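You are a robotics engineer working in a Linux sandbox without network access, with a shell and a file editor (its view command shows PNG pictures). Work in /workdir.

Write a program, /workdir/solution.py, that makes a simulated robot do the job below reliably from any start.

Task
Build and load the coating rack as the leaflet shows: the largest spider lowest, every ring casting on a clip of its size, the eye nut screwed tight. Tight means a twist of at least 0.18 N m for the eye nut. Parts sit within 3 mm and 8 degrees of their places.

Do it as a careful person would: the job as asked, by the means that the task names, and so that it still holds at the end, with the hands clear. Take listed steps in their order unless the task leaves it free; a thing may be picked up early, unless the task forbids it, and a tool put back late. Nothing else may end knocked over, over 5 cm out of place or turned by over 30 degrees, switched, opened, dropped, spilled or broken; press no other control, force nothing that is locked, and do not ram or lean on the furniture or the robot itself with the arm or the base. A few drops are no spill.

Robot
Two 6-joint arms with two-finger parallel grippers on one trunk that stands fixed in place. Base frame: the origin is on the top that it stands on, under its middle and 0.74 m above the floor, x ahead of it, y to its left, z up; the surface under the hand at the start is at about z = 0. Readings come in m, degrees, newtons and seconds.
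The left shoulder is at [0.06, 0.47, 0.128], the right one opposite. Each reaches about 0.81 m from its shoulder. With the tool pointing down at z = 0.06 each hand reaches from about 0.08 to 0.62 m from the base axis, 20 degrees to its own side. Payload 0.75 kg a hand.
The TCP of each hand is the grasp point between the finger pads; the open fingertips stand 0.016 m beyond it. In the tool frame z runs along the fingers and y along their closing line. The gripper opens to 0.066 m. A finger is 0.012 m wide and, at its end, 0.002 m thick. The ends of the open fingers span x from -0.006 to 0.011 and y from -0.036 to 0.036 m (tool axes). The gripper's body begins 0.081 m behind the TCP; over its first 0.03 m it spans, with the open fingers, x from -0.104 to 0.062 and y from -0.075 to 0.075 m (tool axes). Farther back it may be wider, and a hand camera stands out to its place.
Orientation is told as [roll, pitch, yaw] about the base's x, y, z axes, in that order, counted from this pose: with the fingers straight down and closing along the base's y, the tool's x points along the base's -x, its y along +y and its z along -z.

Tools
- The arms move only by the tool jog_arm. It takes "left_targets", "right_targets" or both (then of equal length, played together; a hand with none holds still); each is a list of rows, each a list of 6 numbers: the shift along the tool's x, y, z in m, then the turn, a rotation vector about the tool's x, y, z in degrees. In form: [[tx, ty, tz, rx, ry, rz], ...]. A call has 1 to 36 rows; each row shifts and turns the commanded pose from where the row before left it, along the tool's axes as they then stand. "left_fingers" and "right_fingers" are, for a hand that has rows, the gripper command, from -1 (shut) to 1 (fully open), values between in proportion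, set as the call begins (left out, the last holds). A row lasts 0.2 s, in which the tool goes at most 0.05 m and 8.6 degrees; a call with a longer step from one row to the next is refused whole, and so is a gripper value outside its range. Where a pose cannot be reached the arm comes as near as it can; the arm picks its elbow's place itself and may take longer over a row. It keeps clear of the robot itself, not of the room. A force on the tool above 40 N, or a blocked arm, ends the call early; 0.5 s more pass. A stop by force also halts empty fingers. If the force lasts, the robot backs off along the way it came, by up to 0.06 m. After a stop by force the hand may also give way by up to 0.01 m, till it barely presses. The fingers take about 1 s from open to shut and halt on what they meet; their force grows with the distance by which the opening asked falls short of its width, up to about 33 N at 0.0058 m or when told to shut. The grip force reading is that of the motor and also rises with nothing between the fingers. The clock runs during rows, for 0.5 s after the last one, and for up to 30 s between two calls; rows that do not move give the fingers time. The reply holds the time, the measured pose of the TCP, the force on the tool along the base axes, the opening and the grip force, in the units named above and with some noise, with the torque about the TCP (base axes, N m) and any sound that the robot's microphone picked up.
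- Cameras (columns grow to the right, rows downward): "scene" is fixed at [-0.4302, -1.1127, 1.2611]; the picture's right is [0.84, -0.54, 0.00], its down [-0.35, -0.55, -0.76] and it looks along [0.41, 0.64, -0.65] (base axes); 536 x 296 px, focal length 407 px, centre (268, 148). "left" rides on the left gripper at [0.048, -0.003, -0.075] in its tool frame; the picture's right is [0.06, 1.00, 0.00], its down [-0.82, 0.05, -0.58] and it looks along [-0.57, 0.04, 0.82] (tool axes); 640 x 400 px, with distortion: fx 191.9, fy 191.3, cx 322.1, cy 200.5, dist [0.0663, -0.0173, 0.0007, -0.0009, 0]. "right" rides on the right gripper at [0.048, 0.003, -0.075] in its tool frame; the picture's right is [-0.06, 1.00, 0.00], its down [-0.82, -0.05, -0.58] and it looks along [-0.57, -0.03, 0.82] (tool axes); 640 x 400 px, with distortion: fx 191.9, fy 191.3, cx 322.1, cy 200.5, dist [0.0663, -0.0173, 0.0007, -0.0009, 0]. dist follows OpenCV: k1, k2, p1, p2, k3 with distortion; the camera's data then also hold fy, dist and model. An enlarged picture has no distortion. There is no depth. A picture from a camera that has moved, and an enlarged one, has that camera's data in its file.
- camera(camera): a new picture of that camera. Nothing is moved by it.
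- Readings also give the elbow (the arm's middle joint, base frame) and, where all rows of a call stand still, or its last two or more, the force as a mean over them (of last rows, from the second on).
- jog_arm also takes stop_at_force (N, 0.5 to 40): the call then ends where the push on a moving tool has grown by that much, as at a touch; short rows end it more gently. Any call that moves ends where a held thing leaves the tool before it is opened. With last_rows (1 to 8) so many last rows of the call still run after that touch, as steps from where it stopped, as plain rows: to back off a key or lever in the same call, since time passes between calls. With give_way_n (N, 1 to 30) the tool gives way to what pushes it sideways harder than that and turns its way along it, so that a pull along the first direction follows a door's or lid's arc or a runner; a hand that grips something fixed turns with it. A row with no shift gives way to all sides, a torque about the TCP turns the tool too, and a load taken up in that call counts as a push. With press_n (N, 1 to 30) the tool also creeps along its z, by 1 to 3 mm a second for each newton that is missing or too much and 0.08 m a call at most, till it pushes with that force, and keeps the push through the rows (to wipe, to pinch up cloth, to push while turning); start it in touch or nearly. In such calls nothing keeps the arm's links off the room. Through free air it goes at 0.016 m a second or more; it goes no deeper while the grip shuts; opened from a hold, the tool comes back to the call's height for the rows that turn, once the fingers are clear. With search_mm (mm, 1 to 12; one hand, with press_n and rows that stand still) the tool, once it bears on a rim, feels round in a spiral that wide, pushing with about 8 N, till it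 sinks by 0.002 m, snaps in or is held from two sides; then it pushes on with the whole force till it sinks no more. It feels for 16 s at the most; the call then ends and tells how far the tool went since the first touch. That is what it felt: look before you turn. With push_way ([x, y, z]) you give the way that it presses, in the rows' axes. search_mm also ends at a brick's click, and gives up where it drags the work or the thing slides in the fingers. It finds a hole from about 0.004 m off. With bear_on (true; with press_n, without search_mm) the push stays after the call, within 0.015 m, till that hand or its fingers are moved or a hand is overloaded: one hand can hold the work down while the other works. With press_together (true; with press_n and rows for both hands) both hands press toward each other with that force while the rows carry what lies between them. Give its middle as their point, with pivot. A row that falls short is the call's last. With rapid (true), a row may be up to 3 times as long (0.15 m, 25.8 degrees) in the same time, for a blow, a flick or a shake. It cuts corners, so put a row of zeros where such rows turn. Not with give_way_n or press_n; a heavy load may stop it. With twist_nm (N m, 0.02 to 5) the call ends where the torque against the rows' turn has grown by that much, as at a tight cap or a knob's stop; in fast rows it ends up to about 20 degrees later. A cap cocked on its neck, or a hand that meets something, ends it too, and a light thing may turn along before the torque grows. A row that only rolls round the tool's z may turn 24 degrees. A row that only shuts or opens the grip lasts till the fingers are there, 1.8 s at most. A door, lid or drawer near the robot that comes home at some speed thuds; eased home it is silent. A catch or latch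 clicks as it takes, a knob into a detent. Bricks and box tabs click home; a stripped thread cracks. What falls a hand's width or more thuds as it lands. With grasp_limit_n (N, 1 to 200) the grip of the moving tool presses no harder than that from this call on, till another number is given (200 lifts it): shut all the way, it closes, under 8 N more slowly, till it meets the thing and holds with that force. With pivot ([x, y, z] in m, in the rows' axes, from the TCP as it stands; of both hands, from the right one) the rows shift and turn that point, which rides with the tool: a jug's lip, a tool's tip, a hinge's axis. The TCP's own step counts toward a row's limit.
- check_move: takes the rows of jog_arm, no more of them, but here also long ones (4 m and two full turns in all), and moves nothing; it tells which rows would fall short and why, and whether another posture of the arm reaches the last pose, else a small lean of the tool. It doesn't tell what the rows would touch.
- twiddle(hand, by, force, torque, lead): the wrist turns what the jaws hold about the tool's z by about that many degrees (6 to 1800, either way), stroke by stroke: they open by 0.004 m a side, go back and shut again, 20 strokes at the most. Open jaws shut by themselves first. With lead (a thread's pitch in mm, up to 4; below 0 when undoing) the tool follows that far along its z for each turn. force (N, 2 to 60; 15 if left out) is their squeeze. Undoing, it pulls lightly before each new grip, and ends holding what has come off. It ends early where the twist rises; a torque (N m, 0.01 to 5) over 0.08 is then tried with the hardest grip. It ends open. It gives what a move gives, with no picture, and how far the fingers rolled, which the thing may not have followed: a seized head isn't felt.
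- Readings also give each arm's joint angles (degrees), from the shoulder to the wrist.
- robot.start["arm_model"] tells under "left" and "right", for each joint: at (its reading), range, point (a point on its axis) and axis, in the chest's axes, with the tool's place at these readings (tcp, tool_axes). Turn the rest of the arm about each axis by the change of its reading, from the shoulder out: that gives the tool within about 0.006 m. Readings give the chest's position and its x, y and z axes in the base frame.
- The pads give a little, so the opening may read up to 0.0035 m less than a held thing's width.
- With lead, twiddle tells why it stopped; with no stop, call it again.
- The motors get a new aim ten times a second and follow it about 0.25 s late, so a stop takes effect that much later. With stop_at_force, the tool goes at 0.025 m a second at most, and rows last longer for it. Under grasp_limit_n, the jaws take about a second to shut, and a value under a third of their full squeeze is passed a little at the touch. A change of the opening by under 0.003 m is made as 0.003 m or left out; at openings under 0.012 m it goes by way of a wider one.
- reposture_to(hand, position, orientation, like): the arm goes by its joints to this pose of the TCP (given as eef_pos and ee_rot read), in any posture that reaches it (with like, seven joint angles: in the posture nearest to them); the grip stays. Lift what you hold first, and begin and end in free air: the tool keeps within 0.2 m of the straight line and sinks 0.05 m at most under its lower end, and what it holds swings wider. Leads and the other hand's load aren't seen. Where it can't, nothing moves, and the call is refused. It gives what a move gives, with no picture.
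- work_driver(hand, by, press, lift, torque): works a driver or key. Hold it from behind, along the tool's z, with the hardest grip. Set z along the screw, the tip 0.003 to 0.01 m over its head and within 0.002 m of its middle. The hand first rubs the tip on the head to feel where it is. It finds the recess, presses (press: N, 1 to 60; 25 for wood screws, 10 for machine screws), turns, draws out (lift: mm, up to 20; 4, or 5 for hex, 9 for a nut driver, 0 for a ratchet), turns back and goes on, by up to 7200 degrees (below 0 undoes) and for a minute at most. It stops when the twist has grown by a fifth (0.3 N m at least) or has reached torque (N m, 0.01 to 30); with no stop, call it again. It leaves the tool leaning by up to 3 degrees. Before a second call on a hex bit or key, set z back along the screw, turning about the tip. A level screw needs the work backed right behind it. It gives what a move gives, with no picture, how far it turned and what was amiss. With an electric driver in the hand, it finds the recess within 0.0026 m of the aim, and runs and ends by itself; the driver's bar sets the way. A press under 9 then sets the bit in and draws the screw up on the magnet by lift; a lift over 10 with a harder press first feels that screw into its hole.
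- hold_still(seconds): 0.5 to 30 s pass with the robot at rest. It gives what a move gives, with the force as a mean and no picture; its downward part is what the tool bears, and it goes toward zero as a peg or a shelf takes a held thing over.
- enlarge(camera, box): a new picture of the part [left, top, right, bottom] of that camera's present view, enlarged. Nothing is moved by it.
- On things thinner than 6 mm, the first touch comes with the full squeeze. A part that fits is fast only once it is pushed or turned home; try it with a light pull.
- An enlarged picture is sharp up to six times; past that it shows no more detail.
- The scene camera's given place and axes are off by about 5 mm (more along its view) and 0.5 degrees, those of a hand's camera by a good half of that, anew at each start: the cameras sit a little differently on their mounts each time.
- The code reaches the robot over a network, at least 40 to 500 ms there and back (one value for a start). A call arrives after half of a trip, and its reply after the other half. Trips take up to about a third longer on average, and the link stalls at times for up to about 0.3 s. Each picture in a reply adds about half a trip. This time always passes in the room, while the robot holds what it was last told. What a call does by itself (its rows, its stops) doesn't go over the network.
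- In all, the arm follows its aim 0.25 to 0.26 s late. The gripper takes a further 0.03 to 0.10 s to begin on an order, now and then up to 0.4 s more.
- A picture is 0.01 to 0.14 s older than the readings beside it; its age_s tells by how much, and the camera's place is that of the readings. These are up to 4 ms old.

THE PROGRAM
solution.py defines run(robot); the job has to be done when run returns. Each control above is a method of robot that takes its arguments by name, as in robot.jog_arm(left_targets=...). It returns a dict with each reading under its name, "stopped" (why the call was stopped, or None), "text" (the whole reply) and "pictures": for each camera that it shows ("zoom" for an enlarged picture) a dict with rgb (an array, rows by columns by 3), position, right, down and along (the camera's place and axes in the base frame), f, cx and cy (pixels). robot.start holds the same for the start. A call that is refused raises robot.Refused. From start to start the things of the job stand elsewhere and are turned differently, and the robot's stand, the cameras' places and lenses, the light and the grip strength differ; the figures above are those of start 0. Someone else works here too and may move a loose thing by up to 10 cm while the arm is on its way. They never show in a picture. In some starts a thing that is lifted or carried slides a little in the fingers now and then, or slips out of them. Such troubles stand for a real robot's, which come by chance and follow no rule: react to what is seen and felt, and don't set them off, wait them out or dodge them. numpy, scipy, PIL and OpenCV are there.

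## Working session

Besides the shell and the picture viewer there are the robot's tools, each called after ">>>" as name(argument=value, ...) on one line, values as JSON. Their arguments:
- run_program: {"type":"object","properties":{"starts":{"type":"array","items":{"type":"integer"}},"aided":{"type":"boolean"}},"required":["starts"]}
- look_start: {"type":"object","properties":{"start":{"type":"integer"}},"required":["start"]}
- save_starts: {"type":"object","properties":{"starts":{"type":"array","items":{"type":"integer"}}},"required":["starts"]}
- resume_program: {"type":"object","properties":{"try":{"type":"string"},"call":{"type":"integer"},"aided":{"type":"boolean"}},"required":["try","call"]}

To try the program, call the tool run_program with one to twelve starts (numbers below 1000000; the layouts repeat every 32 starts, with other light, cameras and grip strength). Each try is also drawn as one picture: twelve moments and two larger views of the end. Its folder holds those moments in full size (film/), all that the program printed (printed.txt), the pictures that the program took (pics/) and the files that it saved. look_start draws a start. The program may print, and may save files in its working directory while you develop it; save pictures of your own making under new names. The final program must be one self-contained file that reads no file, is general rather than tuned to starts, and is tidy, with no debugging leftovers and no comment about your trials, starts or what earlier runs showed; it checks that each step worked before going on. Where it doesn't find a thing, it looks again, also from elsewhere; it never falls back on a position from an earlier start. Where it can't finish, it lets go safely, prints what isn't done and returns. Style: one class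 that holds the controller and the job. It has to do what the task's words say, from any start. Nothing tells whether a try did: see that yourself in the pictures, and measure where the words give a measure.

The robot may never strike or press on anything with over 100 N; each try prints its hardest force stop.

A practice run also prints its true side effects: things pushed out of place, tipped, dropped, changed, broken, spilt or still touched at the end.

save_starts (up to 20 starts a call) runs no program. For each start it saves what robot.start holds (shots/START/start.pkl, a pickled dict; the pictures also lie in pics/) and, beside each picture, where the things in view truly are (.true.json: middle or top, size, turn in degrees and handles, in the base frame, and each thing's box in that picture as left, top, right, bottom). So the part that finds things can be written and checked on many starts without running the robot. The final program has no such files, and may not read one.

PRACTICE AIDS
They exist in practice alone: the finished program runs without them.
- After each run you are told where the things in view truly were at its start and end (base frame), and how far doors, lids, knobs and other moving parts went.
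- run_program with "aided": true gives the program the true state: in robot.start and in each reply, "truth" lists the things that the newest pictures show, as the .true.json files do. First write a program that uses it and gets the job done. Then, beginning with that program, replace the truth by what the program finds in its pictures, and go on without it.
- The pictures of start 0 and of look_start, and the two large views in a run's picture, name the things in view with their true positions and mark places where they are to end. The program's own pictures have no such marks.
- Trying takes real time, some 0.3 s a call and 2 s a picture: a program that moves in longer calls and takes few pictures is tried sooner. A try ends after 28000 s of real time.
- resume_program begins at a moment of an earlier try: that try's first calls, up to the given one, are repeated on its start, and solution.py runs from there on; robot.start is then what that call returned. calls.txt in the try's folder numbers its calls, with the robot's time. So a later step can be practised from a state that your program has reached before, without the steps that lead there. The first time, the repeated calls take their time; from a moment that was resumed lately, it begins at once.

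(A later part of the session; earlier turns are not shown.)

View /workdir/view/a.png

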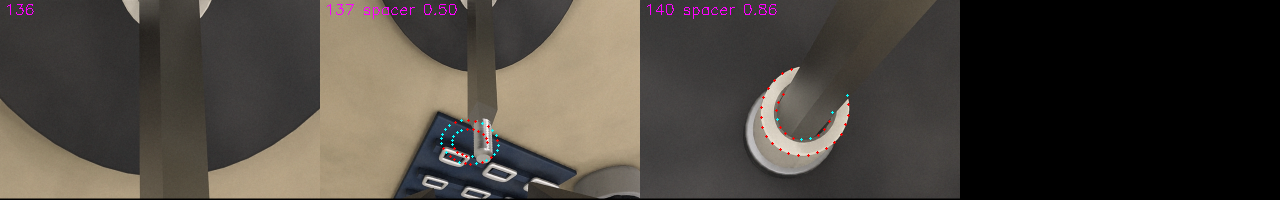

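```bash
cd /workdir && ls && wc -l src/*.py dev/*.py && cat dev/build.sh && cat src/a_geom.py src/b_shapes.py
```

```text
dev
pics
runs
shots
solution.py
src
start0
view
   183 src/a_geom.py
   207 src/b_shapes.py
   140 src/c_vision.py
   205 src/d_motion.py
   318 src/e_seeing.py
   115 src/f_plan.py
   222 src/g_hands.py
    55 src/h_nut.py
    81 src/i_job.py
     3 src/z_end.py
    11 dev/a1.py
    39 dev/a2.py
    36 dev/a3.py
    34 dev/a4.py
    14 dev/a5.py
    15 dev/a6.py
    11 dev/a7.py
    25 dev/b1.py
    13 dev/b2.py
    42 dev/base.py
    47 dev/bundle.py
    10 dev/c.py
    25 dev/cam.py
  1529 dev/core.py
    16 dev/fing.py
    62 dev/fit.py
     1 dev/full.py
    20 dev/g1.py
    43 dev/g2.py
    17 dev/g3.py
    84 dev/geo1.py
    30 dev/geo2.py
    18 dev/geo3.py
    24 dev/jl.py
    15 dev/jl2.py
     8 dev/jl3.py
    25 dev/kin.py
    24 dev/look.py
    35 dev/m1.py
    13 dev/mont.py
     8 dev/n1.py
     9 dev/n2.py
    15 dev/n3.py
    33 dev/n4.py
    22 dev/off.py
    13 dev/p1.py
    29 dev/q1.py
    13 dev/q2.py
    17 dev/rect.py
    12 dev/sheet.py
    12 dev/st.py
    11 dev/tags.py
    17 dev/truth.py
    33 dev/v.py
    83 dev/wrap.py
     5 dev/x1.py
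    16 dev/x10.py
    13 dev/x2.py
    14 dev/x3.py
    22 dev/x4.py
    12 dev/x5.py
     7 dev/x6.py
    10 dev/x7.py
    19 dev/x8.py
    19 dev/x9.py
    17 dev/zero.py
  4296 total
#!/bin/bash
# build.sh [experiment file [run dir, snapshot name]]
cd /workdir
cat src/[a-z]_*.py > dev/core.py
if [ -z "$1" ]; then cp dev/core.py solution.py; else
cat dev/core.py dev/wrap.py $1 > solution.py
if [ -n "$2" ]; then python3 - "$2" "$3" <<'P'
import pickle,sys,base64
e=[e for e in pickle.load(open(sys.argv[1]+'/log.pkl','rb')) if e['kind']=='snap' and e['name']==sys.argv[2]][-1]
open('solution.py','a').write('\nSTATE=%r\nSTATE_N=%d\n'%(base64.b64encode(e['data']),e['n'])); print('resume at call',e['n'])
P
fi; fi
python3 -c "import ast;ast.parse(open('/workdir/solution.py').read())"
"""Builds and loads the coating rack with two arms and their hand cameras.

Every thing is found by fitting its known outline to edges in the pictures. The joint and
camera errors are calibrated on the stand and the tray first. Each part is then measured
before the grip, in the fingers, and again where it ends.
"""
import itertools
from types import SimpleNamespace

import cv2
import numpy as np
from numpy.linalg import inv, norm
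from scipy.ndimage import gaussian_filter1d, grey_closing, maximum_filter
from scipy.spatial.distance import cdist
from scipy.spatial.transform import Rotation

MM = 1e-3
DEG = np.pi / 180
X, Y, Z = np.eye(3)


# ---------------------------------------------------------------- poses (4 x 4 matrices)

def shift(x=0.0, y=0.0, z=0.0):
    pose = np.eye(4)
    pose[:3, 3] = x, y, z
    return pose


def turn(axis, angle):
    pose = np.eye(4)
    pose[:3, :3] = cv2.Rodrigues(np.asarray(axis, float) * angle)[0]
    return pose


def from_twist(twist):
    return shift(*twist[:3]) @ turn(twist[3:], 1.0)


def to_twist(pose):
    return np.r_[pose[:3, 3], Rotation.from_matrix(pose[:3, :3]).as_rotvec()]


def from_axes(position, axes):
    pose = shift(*position)
    pose[:3, :3] = Rotation.from_matrix(np.transpose(axes)).as_matrix()
    return pose


def flat(x, y, yaw=0.0, z=0.0):
    return shift(x, y, z) @ turn(Z, yaw)


def yaw_of(pose):
    return np.arctan2(pose[1, 0], pose[0, 0])


def carried(pose, points):
    return points @ pose[:3, :3].T + pose[:3, 3]


def unit(vectors):
    return vectors / np.maximum(norm(vectors, axis=-1, keepdims=True), 1e-12)


def apart(a, b):
    """Distance between two poses, seen from above."""
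    return norm(a[:2, 3] - b[:2, 3])


# ---------------------------------------------------------------- the arms

HANDS = ('left', 'right')
OTHER = {'left': 'right', 'right': 'left'}
SENSE = {'left': -1, 'right': 1}
SHOULDER = {'left': np.array([0.06, 0.47, 0.128]), 'right': np.array([0.06, -0.47, 0.128])}
UPPER_ARM, FOREARM, HAND_LENGTH = np.array([0.0595, 0, 0.3]), 0.3, 0.1998
LONGEST_REACH = 0.597
JOINT_LOW = np.array([-120, -95, 15, -150, 12, -168]) * DEG
JOINT_HIGH = np.array([120, 66, 168, 150, 121, 168]) * DEG
DOWN = turn(Y, np.pi)
FULL_OPENING = 0.066
FINGERTIP = 0.0165
FINGERTIP_CORNERS = np.array([(-0.0025, 0, FINGERTIP), (0.0085, 0, FINGERTIP)])
PAD = np.array([0.003, 0, 0.0115])
MOUNT = {hand: from_axes((0.0475, 0.0028 * s, -0.0753),
                         [(-0.0597 * s, 0.9982, 0), (-0.8168, -0.0489 * s, -0.5748),
                          (-0.5738, -0.0343 * s, 0.8183)]) for hand, s in SENSE.items()}
# Boxes round the gripper in mm (x, |y|, z from and to); the first four ride on a finger.
GRIPPER_BOXES = MM * np.array([
    (-3, 9, 0, 5, 9, 16.5), (-8, 12, 0, 10, -2, 9), (-18, 20, 0, 20, -24, -2),
    (-29, 33, 0, 27, -72, -24), (-25, 25, 0, 79, -102, -70), (20, 65, 0, 11, -94, -67),
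    (-120, -20, 0, 25, -140, -89), (-38, 38, 0, 38, -228, -100)])
GAP_WORTH = np.array([3, 2.5, 1.5, 1.2, 1, 1, 1, 1])


def chain(hand, q):
    """The tool's pose, and a point on each joint's axis with that axis' direction."""
    s = SENSE[hand]
    links = (SHOULDER[hand], 0 * Z, UPPER_ARM, FOREARM * Z, 0 * Z, 0 * Z)
    pose, points, axes = np.eye(4), [], []
    for link, axis, angle in zip(links, (s * Z, Y, Y, s * Z, Y, s * Z), q):
        pose = pose @ shift(*link) @ turn(axis, angle)
        points.append(pose[:3, 3])
        axes.append(pose[:3, :3] @ axis)
    return pose @ shift(z=HAND_LENGTH), np.array(points), np.array(axes)


def jacobian(hand, q, point=None):
    pose, points, axes = chain(hand, q)
    point = pose[:3, 3] if point is None else point
    return np.hstack([np.cross(axes, point - points), axes]).T


def gravity_levers(hand, q):
    return -jacobian(hand, q, carried(chain(hand, q)[0], -0.13 * Z))[2]


def wrist_of(hand, pose):
    return pose[:3, 3] - HAND_LENGTH * pose[:3, 2] - SHOULDER[hand]


def solve_joints(hand, pose):
    """Joint angles with the elbow up; a pose beyond reach gives the stretched arm."""
    wrist, upper = wrist_of(hand, pose), norm(UPPER_ARM)
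    out, length = norm(wrist[:2]), norm(wrist)
    bend = np.arccos(min(1.0, (upper ** 2 + length ** 2 - FOREARM ** 2) / (2 * upper * length)))
    first = np.arctan2(out, wrist[2]) - bend
    second = np.arctan2(out - upper * np.sin(first), wrist[2] - upper * np.cos(first))
    first -= np.arctan2(UPPER_ARM[0], UPPER_ARM[2])
    bearing = np.arctan2(wrist[1], wrist[0])
    rest = turn(Y, -second) @ turn(Z, -bearing) @ pose
    s = SENSE[hand]
    return np.array([s * bearing, first, second - first, s * np.arctan2(rest[1, 2], rest[0, 2]),
                     np.arccos(np.clip(rest[2, 2], -1, 1)), s * np.arctan2(rest[2, 1], -rest[2, 0])])


def reach_left(hand, pose):
    """How far (m, with 1 degree as 1 mm) a pose lies within the arm's limits."""
    spare = LONGEST_REACH - norm(wrist_of(hand, pose))
    if spare < 0:
        return spare
    q = solve_joints(hand, pose)
    return min(spare, np.min(np.minimum(q - JOINT_LOW, JOINT_HIGH - q)) / DEG * MM)


def leaned(hand, pose):
    """The pose, leaning toward the shoulder just as far as the arm needs to get there."""
    across = unit(np.cross(pose[:3, 3] - SHOULDER[hand], Z))
    place = shift(*pose[:3, 3])
    for _ in range(40):
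        if norm(wrist_of(hand, pose)) <= LONGEST_REACH:
            break
        pose = place @ turn(across, 2 * DEG) @ inv(place) @ pose
    return pose


def facing(eye, target, yaw):
    """The tool's pose that puts the camera at `eye` with `target` in the clear part of its view."""
    pose = turn(Z, yaw) @ DOWN
    have, want = pose[:3, :3] @ unit(np.array([-.14, 0, 1])), unit(np.subtract(target, eye))
    axis = np.cross(have, want)
    swing = turn(unit(axis), np.arctan2(norm(axis), have @ want))
    return shift(*eye) @ swing @ pose @ shift(-MOUNT['left'][0, 3], 0, -MOUNT['left'][2, 3])


def room_around(hand, pose, opening, balls):
    """The gap between the gripper and forearm and these balls, and under the gripper's body."""
    boxes = GRIPPER_BOXES.copy()
    boxes[:4, 2:4] += opening / 2
    local = carried(inv(pose), balls[:, :3])
    local[:, 1] = np.abs(local[:, 1])
    near = norm(local, axis=1) < .28 + balls[:, 3]
    outside = np.maximum(boxes[:, 0::2] - local[near, None], local[near, None] - boxes[:, 1::2])
    gaps = (norm(np.maximum(outside, 0), axis=2) - balls[near, 3:]) * GAP_WORTH
    elbow, wrist = chain(hand, solve_joints(hand, pose))[1][2:4]
    forearm = cdist(np.linspace(elbow, wrist, 8), balls[:, :3]) - balls[:, 3] - .04
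    body = boxes[3:].copy()
    body[:, 2] = -body[:, 3]
    floor = pose[2, 3] + np.minimum(body[:, 0::2] * pose[2, :3], body[:, 1::2] * pose[2, :3]).sum(1)
    return min(gaps.min(initial=1.0), forearm.min(), floor.min())


# ---------------------------------------------------------------- shapes of the things (mm)
# An outline is a table of samples: place, direction along the edge, direction outward, the
# rounded box section there (half width, half height, radius) and the weights of red, green,
# blue and the blue-to-red ratio under which the thing is brighter than what lies around it.

GREEN, BRASS, WHITE, BLUE = (-.7, 1, -.3, 0), (.5, .5, -1, 0), (0, 0, 1, 0), (-.8, 0, .4, 0)
DARK, LIGHT, BRIGHT_STEEL = (-.33, -.33, -.34, 0), (.33, .33, .34, 0), (-.7, 0, 1.4, 0)
MIRROR = (0, 0, 0, 1)
SHARP = (0, 0, 0)
TO_METRES = np.repeat([MM, 1, 1, MM, 1], (3, 3, 3, 3, 4))
FLANGE_TOP, POST_TOP, STUD_TOP = 0.018, 0.126, 0.148
RING_ON_TRAY, RING_ON_ARM = 0.020, 0.002
TRAY_HALF = np.array([0.112, 0.135])
# size: reach of the spider's arms, place of its clips, turn of its hole; the half length and
# half width of the ring's hole and the ring's wall
SIZES = {'large': (104.4, 75, 0, 19, 8.1, 8.1), 'medium': (87, 62, 45, 15.7, 7.1, 7),
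         'small': (70, 50, 0, 12, 6.1, 5.9)}
# Half of a ring's outer edge: shares of the hole's half length and half width, plus walls.
RING_EDGE = np.array([(0, -1, 0, -.94), (1, -1, .3, -.89), (1, -1, .95, -.55), (1, -1, 1, 0),
                      (1, 1, .81, .2), (1, 1, .64, .75), (1, 1, .1, 1.2), (.55, 1, 0, 1.38),
                      (0, 1, 0, 1.43)])
NUT = SimpleNamespace(radius=11.4, barrel=14.3, eye=29.5, eye_radius=14.3, wire=3.9)


def samples(places, along, outward, section, colour):
    parts = (places, along, outward, section, colour)
    return np.hstack([np.broadcast_to(part, (len(places), np.shape(part)[-1])) for part in parts])


def line(start, end, outward, section, colour, count):
    start, way = np.array(start, float), np.subtract(end, start)
    along = unit(way)
    outward = unit(outward - along * (along @ outward))
    places = start + np.outer((np.arange(count) + .5) / count, way)
    return samples(places, along, outward, section, colour)


def bar(start, end, across, section, colour, count):
    return np.vstack([line(start, end, side * across, section, colour, count) for side in (1, -1)])


def circle(radius, z, side, section, colour, count, first=0, last=360):
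    angles = (first + (np.arange(count) + .5) / count * (last - first)) * DEG
    out = np.c_[np.cos(angles), np.sin(angles), 0 * angles]
    return samples(out * radius + z * Z, np.cross(Z, out), out * side, section, colour)


def cylinder(radius, height, colour, count, first=0, last=360):
    return circle(radius - 1, height / 2, 1, (1, height / 2, .4), colour, count, first, last)


def moved(edges, pose):
    rotation = pose[:3, :3].T
    return np.hstack([carried(pose, edges[:, :3]), edges[:, 3:6] @ rotation,
                      edges[:, 6:9] @ rotation, edges[:, 9:]])


def around(edges, count):
    return np.vstack([moved(edges, turn(Z, 2 * np.pi * k / count)) for k in range(count)])


def beads(start, end, radius):
    """Balls (x, y, z, radius) in a row: the body of a thing, for sight lines and clearance."""
    count = 1 + int(np.ceil(norm(np.subtract(end, start)) / radius))
    return np.c_[np.linspace(start, end, count), np.full(count, radius)]


def hoop(radius, z, ball):
    out = circle(radius, z, 1, SHARP, WHITE, int(2 * np.pi * radius / ball) + 1)[:, :3]
    return np.c_[out, np.full(len(out), ball)]


def moved_balls(balls, pose):
    return np.c_[carried(pose, balls[:, :3]), balls[:, 3]]


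def grasps(point, width, yaws, tilts=range(-45, 46, 9), cost=0.0, frame=np.eye(4)):
    """Poses of the tool with its pads at this point, turned and then tilted about their closing line."""
    return [SimpleNamespace(
        pose=shift(*np.multiply(point, MM)) @ frame @ turn(Z, yaw * DEG) @ turn(Y, tilt * DEG) @ DOWN @ shift(*-PAD),
        width=width * MM, cost=cost + (tilt / 40) ** 2) for yaw in yaws for tilt in tilts]


def shape(edges, balls, colour, blob, symmetry, grasps=(), height=0, step=3, rest=np.eye(4)):
    """blob: radius and height of the patch by which the thing is first noticed; symmetry: the
    turns that leave it the same (0: any); step: the first search's grid; rest: how it lies."""
    edges = np.vstack(edges) * TO_METRES
    return SimpleNamespace(edges=edges, balls=np.vstack(balls) * MM, colour=np.array(colour),
                           blob=np.array(blob) * MM, symmetry=symmetry, grasps=grasps,
                           height=height * MM, rest=rest, step=step * MM,
                           radius=norm(edges[:, :3] - height * MM / 2 * Z, axis=1).max())


def spider_shape(tip, clip, hole_turn, half_length, half_width, _):
    section, z = (.745 * half_width, .7, .4), 1.9
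    long, wide = .9 * half_length - 4.25, half_width - 3.3
    hole = line((5.3, -4, 19.7), (5.3, 4, 19.7), -X, SHARP, LIGHT, 3)
    arm = np.vstack([
        bar((16, 0, z), (clip - long - 9, 0, z), Y, section, GREEN, 7),
        bar((tip - 5, 0, z), (tip - 1, 0, z), Y, section, GREEN, 2),
        line((tip - 1, -3, z), (tip - 1, 3, z), X, (1, .7, .4), GREEN, 3),
        bar((clip - long + 1, 0, 14.9), (clip + long - 1, 0, 14.9), Y, (wide, .2, 0), WHITE, 3),
        bar((clip, -2.5, 14.9), (clip, 2.5, 14.9), X, (long, .2, 0), WHITE, 2),
        cylinder(12.25, 20, GREEN, 4, 33, 57), moved(hole, turn(Z, hole_turn * DEG))])
    body = np.vstack([beads((16, 0, z), (tip - 4, 0, z), 4),
                      beads((clip - long, 0, 10), (clip + long, 0, 10), 4.5)])
    balls = [moved_balls(body, turn(Z, k * np.pi / 2)) for k in range(4)] + [(0, 0, 10, 12.3)]
    return shape([around(arm, 4)], balls, GREEN, (13, 12), 4,
                 grasps((0, 0, 12.5), 24, range(0, 360, 15)), 20)


def ring_shape(half_length, half_width, wall):
    """Its origin lies under the middle of the hole; the bulged side is toward +y."""
    hole = np.array([half_length, half_width])
    outer = np.c_[RING_EDGE[:, :2] * hole + RING_EDGE[:, 2:] * wall, np.full(len(RING_EDGE), 2.5)]
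    inner = np.c_[np.array([(0, 1), (1, 1), (1, -1), (0, -1)]) * hole, np.full(4, 3.2)]
    edges = []
    for points, half in ((outer, 2.5), (inner, .8)):
        for start, end in zip(points, points[1:]):
            out, count = unit(np.cross(end - start, Z)), int(norm(end - start) / 3.5) + 1
            for mirror in ((1, 1, 1), (-1, 1, 1)):
                edges.append(line((start - half * out) * mirror, (end - half * out) * mirror,
                                  out * mirror, (half,) * 3, WHITE, count))
    a, b = hole + wall / 2
    corners = [(a, -b, 2.5), (a, b + 1, 2.5), (-a, b + 1, 2.5), (-a, -b, 2.5), (a, -b, 2.5)]
    balls = [beads(p, q, wall / 2) for p, q in zip(corners, corners[1:])]
    return shape(edges, balls, WHITE, (.8 * a, 3), 1,
                 grasps((0, .245 * wall, 2.7), np.ptp(outer[:, 1]), (0, 180), range(-50, 51, 5)), 5, step=2)


def nut_shape(lying):
    """Its eye stands in the plane of x and z. Only the faces that mirror the ceiling show."""
    upright = shift(z=NUT.eye) @ turn(X, np.pi / 2)
    band, up, arc = (3.4, shift(y=.6), (20, -25, 205)) if lying else (3, shift(z=2), (12, 48, 132))
    edges = [moved(circle(NUT.eye_radius, 0, side, (band,) * 3, MIRROR, *arc), up @ upright)
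             for side in (1, -1)]
    balls = [moved_balls(hoop(NUT.eye_radius, 0, NUT.wire), upright), hoop(5.5, 5.5, 6), hoop(4.5, 12, 6)]
    if not lying:
        edges.append(circle(NUT.radius - .2, NUT.barrel, 1, SHARP, MIRROR, 28))
        on_axis = grasps((-2.5, 0, 9), 22, (0,), (0,)) + grasps((2.5, 0, 9), 22, (180,), (0,))
        return shape(edges, balls, MIRROR, (13, 25), 2, on_axis, 48, 1.5)
    base = circle(NUT.radius, .4, 1, SHARP, MIRROR, 8, 35, 145)
    base[:, 6:9] = -Z
    edges += [base, bar(1.5 * Z + Y, (NUT.barrel - 1) * Z + Y, X, (NUT.radius - 1,) * 3, MIRROR, 4)]
    across = grasps((0, 1.2, NUT.eye), 2 * (NUT.eye_radius + NUT.wire), (0, 180), range(-44, 45, 4),
                    frame=turn(X, -102.5 * DEG) @ turn(Z, np.pi / 2))
    return shape(edges, balls, MIRROR, (17, 12), 1, across, 48, 1.6,
                 shift(0, 24 * MM, 13.6 * MM) @ turn(X, 102.5 * DEG))


def leaflet_shape():
    lean = np.array([148, 0, 257])
    edges = [line((0, -205, 0), (0, 205, 0), -X, SHARP, WHITE, 24)]
    edges += [line(210 * side, 210 * side + .4 * lean, side, SHARP, WHITE, 8) for side in (Y, -Y)]
    rows = [share * lean + 12 * unit(np.cross(Y, lean)) for share in np.linspace(.03, .97, 15)]
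    rows += [(185 - 37 * share, 0, 257 * share) for share in np.linspace(.04, .9, 10)]
    balls = [beads(row - 200 * Y, row + 200 * Y, 14) for row in np.array(rows)]
    return shape(edges, balls, WHITE, (0, 0), 1, step=10)


def tray_shape():
    section = (1, 3, .5)
    sides = np.vstack([line((110.9, -125, 3), (110.9, 125, 3), X, section, BLUE, 16),
                       line((-102, 133.9, 3), (102, 133.9, 3), Y, section, BLUE, 16)])
    balls = [beads((x, -123, 0), (x, 123, 0), 14) for x in np.linspace(-100, 100, 9)]
    return shape([around(sides, 2)], balls, BLUE, (120, 6), 2, step=10)


def finger_edges(opening):
    corners = np.array([(-2.5, 0, 16.5), (8.3, 0, 16.5), (7.45, 2.1, 16.1), (-17.9, 4.1, -24.8),
                        (12.63, 14.66, -11.8)]) + opening / MM / 2 * Y
    edges = []
    for side in (1, -1):
        back, front, outer, up_back, up_outer = corners * (1, side, 1)
        edges += [line(back + X, front - X, np.array([0, -side, .3]), SHARP, DARK, 6),
                  line(back - Z, up_back, np.array([-.3, -side, 0]), SHARP, DARK, 12),
                  line(outer - Z, up_outer, np.array([1, 0, .5]), SHARP, DARK, 12)]
    return np.vstack(edges) * TO_METRES


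POST_BALLS = [beads((0, 0, 22), (0, 0, 122), 7), beads((0, 0, 130), (0, 0, 144), 4)]
SHAPES = {
    'stand': shape([circle(64, 5.2, 1, (2, 5.2, 1), DARK, 56), circle(13.9, 16.5, 1, SHARP, LIGHT, 16),
                    bar((0, 0, 135), (0, 0, 144), X, (3.9, 3.9, 3.9), BRIGHT_STEEL, 5)],
                   POST_BALLS + [hoop(58, 3, 8), hoop(42, 1, 9)], DARK, (66, 10), 0, step=6),
    'post': shape([around(line((5, -4, 16.3), (5, 4, 16.3), X, SHARP, DARK, 8), 4),
                   bar((0, 0, 17), (0, 0, 26), X, (5, 5, 0), DARK, 8),
                   circle(13.9, 16, 1, SHARP, LIGHT, 24)],
                  [beads((0, 0, 22), (0, 0, 122), 5.5)], DARK, (0, 0), 4, step=.6),
    'spacer': shape([circle(11.9, 15.8, 1, SHARP, WHITE, 28), circle(7.5, 15.3, -1, SHARP, WHITE, 20)],
                    [hoop(7, 5, 5), hoop(7.5, 11.5, 4.5)], BRIGHT_STEEL, (12, 14), 0,
                    grasps((0, 0, 9.5), 23, range(0, 360, 30)), 16, step=1.5),
    'collar': shape([cylinder(13.9, 9.8, BRASS, 32), circle(6.5, 9, -1, SHARP, BRASS, 16)],
                    [hoop(9.3, 5, 4.8)], BRASS, (14, 7), 0, grasps((0, 0, 6.5), 27, range(0, 360, 30)), 10, step=2),
    'nut': nut_shape(False), 'lying nut': nut_shape(True), 'leaflet': leaflet_shape(), 'tray': tray_shape(),
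    **{size + ' spider': spider_shape(*sizes) for size, sizes in SIZES.items()},
    **{size + ' ring': ring_shape(*sizes[3:]) for size, sizes in SIZES.items()}}
SPIDERS = tuple(size + ' spider' for size in SIZES)
RINGS = tuple(size + ' ring' for size in SIZES)
NUTS = ('nut', 'lying nut')
# A nut that is let go with this much lean falls onto its base.
NEARLY_UPRIGHT = shift(z=3 * MM) @ turn(X, 15 * DEG)
MAST = np.vstack([beads((0, 0, 0), (0, 0, .06), .055), beads((0, 0, .06), (-.02, 0, .4), .035)])


# The room's walls, just beyond the table's far and left edges, as huge balls placed from the stand.
WALLS = np.array([(100.43, 0, 0, 100), (0, 100.72, 0, 100)])
```

```bash
cd /workdir && cat src/d_motion.py
```

```text
# ---------------------------------------------------------------- the controller and the job

# Spread of the joints' offsets, of their sag and of the camera's seat, and of one look's noise.
ERROR_SPREAD = np.r_[np.array([1, 1.5, 1.5, 3, 3, 3]) * DEG, .001, .02, .03, .15, .15, .001,
                     .003, .003, .004, .01, .01, .01]
LOOK_NOISE = np.repeat([.25 * MM, .08 * DEG], 3)
FINGER_NOISE = np.repeat([.15 * MM, .4 * DEG], 3)
# How far a thing may be from where it is expected: shifts and turns about the room's axes.
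ROUGHLY = np.array([.02, .02, .015, .07, .07, .3])
LOOSELY = np.array([.03, .03, .002, .015, .015, .5])
RESTING = np.array([.01, .01, .0015, .006, .006, .3])
ON_POST = np.array([.002, .002, .0015, .02, .02, .2])
IN_FINGERS = np.array([.003, .003, .002, .05, .05, .05])
HOVER, OVER_CLIP, ENTRY, SPARE_OPENING = 0.035, 0.03, STUD_TOP + 0.012, 0.014
RELAY_COST, CLEAR_OF_EYE = 3.0, 0.052
SPIDER_PLAY = 2 * DEG
# The nut: how high its base stands when it meets the thread, the thread's pitch, the wrist's
# angle at the end of a stroke, and the twist (N m) to reach, with a margin over the 0.18 asked.
THREAD_START, PITCH, STROKE_END, TIGHT = STUD_TOP - 0.0075, 1.25 * MM, 100 * DEG, 0.25
STOCK = {('tray',): 1, RINGS: 12, SPIDERS: 3, ('collar',): 1, ('spacer',): 3, NUTS: 1}
SEARCH_PLACES = {
    'left': ((.28, .28), (.18, .15), (.42, .40), (.30, .0), (.45, .1), (.15, .4), (.3, .6)),
    'right': ((.30, -.15), (.47, -.35), (.18, -.42), (.62, -.28), (.46, .0), (.33, -.5), (.15, -.1),
              (.55, -.6), (.3, .1))}


class RackBuilder:
    """Drives both arms, keeps track of the things on the table and does the job.

    A step that fails raises RuntimeError; the step above it tries again or gives up.
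    """

    def __init__(self, robot):
        self.robot = robot
        self.reply = robot.start
        self.aim = {hand: self.reading(hand) for hand in HANDS}
        self.aim_unsure = dict.fromkeys(HANDS, True)
        self.lag_learned = {hand: np.zeros((3, 6)) for hand in HANDS}
        self.errors = {hand: np.zeros(18) for hand in HANDS}
        self.lens = {hand: robot.start['pictures'][hand] for hand in HANDS}
        self.told_mount = {hand: inv(self.reading(hand)) @ self.told_camera(self.lens[hand])
                           for hand in HANDS}
        self.held = dict.fromkeys(HANDS)
        self.stand, self.things, self.sightings = None, [], []
        self.last_seen = np.zeros(2)
        self.nut_tight = False
        self.random = np.random.default_rng(1)

    # ------------------------------------------------------------ where the arms are

    def reading(self, hand):
        pose = shift(*self.reply[hand + '_eef_pos'])
        pose[:3, :3] = Rotation.from_euler('xyz', self.reply[hand + '_ee_rot'], degrees=True).as_matrix()
        return pose @ DOWN

    @staticmethod
    def told_camera(picture):
        return from_axes(picture['position'], [picture[axis] for axis in ('right', 'down', 'along')])

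    def joints(self, hand):
        return solve_joints(hand, self.reading(hand))

    def joint_errors(self, hand, q):
        return self.errors[hand][:6] + self.errors[hand][6:12] * gravity_levers(hand, q)

    def tool(self, hand, q=None):
        """Where the tool truly is at these (or the present) joint readings."""
        q = self.joints(hand) if q is None else q
        return chain(hand, q + self.joint_errors(hand, q))[0]

    def joints_for(self, hand, pose):
        q = solve_joints(hand, leaned(hand, pose))
        return np.clip(q - self.joint_errors(hand, q - self.joint_errors(hand, q)), JOINT_LOW, JOINT_HIGH)

    def mount(self, hand):
        return MOUNT[hand] @ from_twist(self.errors[hand][12:])

    def opening(self, hand):
        return self.reply[hand + '_gripper_width']

    # ------------------------------------------------------------ moving

    def lag(self, hand, q, way):
        """Command minus reading while each joint slides `way` (-1, 1), or rests mid-play (0)."""
        out = norm(wrist_of(hand, chain(hand, q)[0])[:2])
        level = np.sin(q[1] + q[2])
        low = np.array([-.12, .39 - 4.85 * out, -.8 * level, -.13, -.16, -.12]) * DEG
        high = np.array([.12, .34 - 1.55 * out, -.1 * level, .13, .16, .12]) * DEG
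        low, high = low + self.lag_learned[hand][-1], high + self.lag_learned[hand][1]
        return (high + low) / 2 + way * (high - low) / 2

    def drive(self, hand, commands, pace=1.0, rest=3, **options):
        """Sends the arm through these joint commands; False if something stopped it."""
        rows = []
        for q in commands:
            target = chain(hand, q)[0]
            way = to_twist(inv(self.aim[hand]) @ target)
            count = int(max(norm(way[:3]) / .035, norm(way[3:]) / (7.5 * DEG)) / pace) + 1
            for left in range(count, 0, -1):
                step = to_twist(inv(self.aim[hand]) @ target) / left
                self.aim[hand] = self.aim[hand] @ from_twist(step)
                rows.append(np.r_[step[:3], step[3:] / DEG].tolist())
        rows += [[0.0] * 6] * rest
        for first in range(0, len(rows), 36):
            self.reply = self.robot.jog_arm(**{hand + '_targets': rows[first:first + 36]}, **options)
            if self.reply['stopped'] or 'out of reach' in self.reply['text']:
                self.lose_aim(hand)
                return False
        return True

    def lose_aim(self, hand):
        q = self.joints(hand)
        self.aim[hand] = chain(hand, q + self.lag(hand, q, 0))[0]
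        self.aim_unsure[hand] = True

    def renew_aim(self, hand):
        """In free air: gives the arm an absolute aim, from which rows can be counted again."""
        aim = self.aim[hand]
        try:
            self.reply = self.robot.reposture_to(
                hand=hand, position=aim[:3, 3].tolist(),
                orientation=Rotation.from_matrix((aim @ DOWN)[:3, :3]).as_euler('xyz', True).tolist(),
                like=list(self.reply[hand + '_joint angles']))
            self.aim_unsure[hand] = False
        except self.robot.Refused:
            pass

    def follow(self, hand, path, **options):
        """Takes the joint readings along this path, with the friction's lag made up for."""
        path = [self.joints(hand)] + list(path)
        ways = [np.clip((b - a) / (.1 * DEG), -1, 1) for a, b in zip(path, path[1:])]
        commands = [q + self.lag(hand, q, way) for q, way in zip(path, ways[:1] + ways)]
        return self.drive(hand, commands, **options)

    def straight(self, hand, start, goal, step=.02):
        way = to_twist(inv(start) @ goal)
        count = int(max(norm(way[:3]) / step, norm(way[3:]) / (6 * DEG))) + 1
        return [self.joints_for(hand, start @ from_twist(way * k / count)) for k in range(1, count + 1)]

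    def glide(self, hand, goal, pace=.4, **options):
        return self.follow(hand, self.straight(hand, self.tool(hand), goal, .03 * pace), pace=pace,
                           **options)

    def rise(self, hand, height, pace=.5):
        return self.glide(hand, shift(z=height) @ self.tool(hand), pace)

    def settle(self, hand, goal, within=.5 * MM, tries=8):
        """Nudges the joints that are off, and learns their play, until the tool is at the goal."""
        wanted = self.joints_for(hand, goal)
        effect = jacobian(hand, wanted) * np.array([1, 1, .7, .07, .07, .07])[:, None]
        for _ in range(tries):
            q = self.joints(hand)
            if norm(effect @ (wanted - q)) < within:
                return True
            way = np.sign(wanted - q) * (norm(effect, axis=0) * np.abs(wanted - q) > .4 * within)
            if not self.drive(hand, [np.where(way, wanted, q) + self.lag(hand, q, way)]):
                return False
            short = np.clip(wanted - self.joints(hand), -.3 * DEG, .3 * DEG)
            for side in (-1, 1):
                learned = self.lag_learned[hand][side] + .45 * short * (way == side)
                self.lag_learned[hand][side] = np.clip(learned, -.8 * DEG, .8 * DEG)
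        return norm(effect @ (wanted - self.joints(hand))) < 3 * within

    def obstacles(self, *besides):
        skipped = besides + tuple(self.held.values())
        walls = [WALLS + (*self.stand.pose[:3, 3], 0)] if self.stand else []
        return np.vstack([MAST] + walls + [moved_balls(thing.shape.balls, thing.pose) for thing in self.things
                                           if not any(thing is other for other in skipped)])

    def room_to_pass(self, hand, pose, balls):
        gap = room_around(hand, pose, self.opening(hand), balls)
        thing = self.held[hand]
        if thing:
            load = moved_balls(thing.shape.balls, pose @ thing.grip)
            gap = min(gap, np.min(cdist(load[:, :3], balls[:, :3]) - balls[:, 3] - load[:, 3:]))
        return gap

    def travel(self, hand, goal):
        """Up, across at the lowest height that clears everything known, and down to the goal."""
        if self.aim_unsure[hand] and self.tool(hand)[2, 3] > .06:
            self.renew_aim(hand)
        start, balls, best = self.tool(hand), self.obstacles(), (-np.inf, None)
        for height in (.07, .12, .17, .21, .25, .3, .35):
            ends = [shift(z=max(0, height - end[2, 3])) @ end for end in (start, goal)]
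            up, down = self.straight(hand, start, ends[0]), self.straight(hand, goal, ends[1])[::-1]
            count = int(np.abs((down[0] - up[-1]) * (1.8, 1.8, 1.3, 1, 1, 1)).max() / (7 * DEG)) + 2
            across = np.linspace(up[-1], down[0], count)
            poses = [self.tool(hand, q) for q in np.linspace(up[-1], down[0], 2 * count)]
            gap = min(min(self.room_to_pass(hand, pose, balls), pose[2, 3] - .03) for pose in poses)
            if gap > best[0]:
                best = (gap, up + list(across[1:]) + down[1:] + [self.joints_for(hand, goal)])
            if gap > .02:
                break
        if not self.follow(hand, best[1], rest=4):
            raise RuntimeError(f'the {hand} arm was stopped on its way')

    def park(self, hand):
        goal = flat(.25, SHOULDER[hand][1], z=.27) @ DOWN
        if norm(self.tool(hand)[:3, 3] - goal[:3, 3]) > .05:
            self.travel(hand, goal)

    def set_fingers(self, hand, opening, **options):
        command = float(np.clip(2 * opening / FULL_OPENING - 1, -1, 1))
        self.drive(hand, [], rest=2, **{hand + '_fingers': command}, **options)
```

```bash
cd /workdir && cat src/c_vision.py
```

```text
# ---------------------------------------------------------------- fitting outlines to pictures

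def project(picture, points):
    """Pixels of points that are given in the camera's frame."""
    depth = np.maximum(points[..., 2], 1e-3)
    x, y = points[..., 0] / depth, points[..., 1] / depth
    k1, k2, p1, p2 = picture.get('dist', np.zeros(4))[:4]
    r2 = np.minimum(x * x + y * y, 4.5)
    gain = 1 + k1 * r2 + k2 * r2 * r2
    u = x * gain + 2 * p1 * x * y + p2 * (r2 + 2 * x * x)
    v = y * gain + 2 * p2 * x * y + p1 * (r2 + 2 * y * y)
    return np.stack([u * picture['f'] + picture['cx'] - .5,
                     v * picture.get('fy', picture['f']) + picture['cy'] - .5], -1)


def channels(rgb):
    """Red, green, blue, and the ratio of blue to red, which shadows leave alone."""
    rgb = rgb.astype(np.float32)
    return np.dstack([rgb, 150 * np.log((rgb[..., 2] + 10) / (rgb[..., 0] + 10))])


def pixels_at(image, uv):
    return cv2.remap(image, uv.astype(np.float32), None, cv2.INTER_LINEAR,
                     borderMode=cv2.BORDER_REPLICATE)


def in_frame(picture, uv, border=4):
    rows, columns = picture['rgb'].shape[:2]
    return np.all((uv > border) & (uv < (columns - 1 - border, rows - 1 - border)), axis=-1)


def silhouette(edges, eye):
    """The point of each section that a sight line grazes, and the outward normal there."""
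    centre, along, out = edges[:, :3], edges[:, 3:6], edges[:, 6:9]
    wide, high, radius = edges[:, 9:10], edges[:, 10:11], edges[:, 11:12]
    up = np.cross(along, out)
    points = centre
    for _ in range(2):
        normal = unit(np.cross(along, points - eye))
        normal *= np.where(np.sum(normal * out, 1, keepdims=True) < 0, -1, 1)
        corner = np.sign(np.sum(normal * up, 1, keepdims=True))
        points = centre + out * (wide - radius) + up * (high - radius) * corner + normal * radius
    return points, normal


def edge_pixels(picture, seen, edges):
    """For a thing at `seen` in the camera's frame: its outline in space and in the picture."""
    points, normal = silhouette(edges, inv(seen)[:3, 3])
    uv = project(picture, carried(seen, points))
    along = unit(project(picture, carried(seen, points + 1e-5 * edges[:, 3:6])) - uv)
    outward = (project(picture, carried(seen, points + 1e-5 * normal)) - uv) / 1e-5
    across = along[:, ::-1] * (-1, 1)
    scale = np.sum(across * outward, 1)
    return SimpleNamespace(points=points, normal=normal, uv=uv, along=along,
                           across=across * np.sign(scale)[:, None], scale=np.abs(scale) + 1e-6)


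def behind_balls(points, eye, balls):
    sight = points - eye
    length = norm(sight, axis=1, keepdims=True)
    centres = balls[:, :3] - eye
    depth = sight / length @ centres.T
    miss = np.sum(centres ** 2, 1) - depth ** 2
    return np.any((miss < balls[:, 3] ** 2) & (depth < length - balls[:, 3]) & (depth > 0), axis=1)


def behind_fingers(points, eye, opening):
    """Points and eye in the tool's frame; the sight lines are judged where they pass the tips."""
    rise = points[..., 2:] - eye[2]
    tips = eye + (points - eye) * (FINGERTIP - eye[2]) / np.maximum(rise, 1e-3)
    x, beyond = tips[..., 0], np.abs(tips[..., 1]) - opening / 2
    inner = beyond > -1.5 * MM + np.maximum(0, -2.5 * MM - x) * (4.5 * opening + .05)
    outer = x < np.maximum(-1 * MM, 10 * MM - beyond * .25)
    between = (np.abs(points[..., 1]) < opening / 2 - MM) & (points[..., 2] < FINGERTIP)
    return inner & outer & ~between | (rise[..., 0] < 5 * MM)


def nearest_edges(picture, outline, colours, reach):
    """How far outward (m) the picture's edge lies from each sample, and whether there is one."""
    span = np.maximum(reach * outline.scale, 1.5)[:, None]
    half = min(np.ceil(np.median(span) * 1.5), 90) + 3
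    steps = np.arange(-half, half + .1, .5)
    grid = outline.uv[:, None] + outline.across[:, None] * steps[:, None]
    rgb = sum(pixels_at(picture['image'], grid + side * outline.along[:, None]) for side in (-1, 0, 1))
    change = gaussian_filter1d(rgb, 1.8, axis=1, order=1) / -1.5
    slope = np.einsum('nmc,nc->nm', change, colours)
    peak = (slope[:, 1:-1] >= slope[:, :-2]) & (slope[:, 1:-1] > slope[:, 2:])
    weight = peak * np.minimum(slope[:, 1:-1], 20 + .2 * slope[:, 1:-1])
    best = np.argmax(weight * np.exp(-(steps[1:-1] / span) ** 2), axis=1) + 1
    before, at, after = (slope[np.arange(len(best)), best + k] for k in (-1, 0, 1))
    offset = steps[best] + .25 * (before - after) / np.minimum(before - 2 * at + after, -1e-6)
    return offset / outline.scale, (at > 2.5) & (np.abs(offset) < 1.3 * span[:, 0])


def fit_outline(picture, seen, edges, prior, reach, tolerance=.6 * MM):
    """Refines `seen`. prior: the information matrix of a twist from it, in the thing's axes."""
    start = seen
    for width in np.geomspace(reach, tolerance, 5):
        outline = edge_pixels(picture, seen, edges)
        offset, found = nearest_edges(picture, outline, edges[:, 12:], width)
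        rows = np.hstack([outline.normal, np.cross(outline.points, outline.normal)])
        noise = np.hypot(.3 / outline.scale, .12 * MM)
        gone, step = to_twist(inv(start) @ seen), np.zeros(6)
        for spread in (1, .5, .3, .3):
            scale = np.maximum(spread * width, noise)
            weight = found / noise ** 2 / (1 + ((offset - rows @ step) / scale) ** 2) ** 2 / 3
            information = rows.T * weight @ rows
            pull = rows.T @ (weight * offset)
            step = np.linalg.solve(information + prior, pull - prior @ gone)
        seen = seen @ from_twist(step)
    good = found & (np.abs(offset - rows @ step) < np.maximum(tolerance, .8 / outline.scale))
    return SimpleNamespace(seen=seen, information=information, pull=pull - information @ step,
                           count=int(good.sum()), share=good.mean(), good=good, outline=outline)


def best_on_grid(picture, camera, edges, pose, centre, radius, yaws, step):
    """The pose, slid over the table and turned about `centre`, whose outline best meets edges."""
    blur = max(.7, .55 * step * picture['f'] / norm(camera[:3, 3] - pose[:3, 3]))
    shrink = min(1.0, 1.5 / blur)
    image = cv2.resize(picture['image'], None, fx=shrink, fy=shrink, interpolation=cv2.INTER_AREA)
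    image = cv2.GaussianBlur(image, (0, 0), blur * shrink)
    dv, du = (slope * 2.5 * blur * shrink for slope in np.gradient(image, axis=(0, 1)))
    ticks = np.arange(-round(radius / step), round(radius / step) + 1) * step
    slides = np.array([(x, y, 0) for x in ticks for y in ticks if np.hypot(x, y) < radius + step])
    best = (-np.inf, pose)
    for yaw in yaws:
        turned = shift(*centre) @ turn(Z, yaw) @ shift(*-centre) @ pose
        seen = inv(camera) @ turned
        outline = edge_pixels(picture, seen, edges)
        uv = project(picture, carried(seen, outline.points)[:, None] + slides @ camera[:3, :3])
        small = (uv + .5) * shrink - .5
        across = outline.across[:, None]
        slope = pixels_at(du, small) * across[..., :1] + pixels_at(dv, small) * across[..., 1:]
        contrast = -np.einsum('nmc,nc->nm', slope, edges[:, 12:])
        score = np.sum((np.tanh(contrast / 18) + contrast / 250) * in_frame(picture, uv), axis=0)
        if score.max() > best[0]:
            best = (score.max(), shift(*slides[score.argmax()]) @ turned)
    return best[1]
```

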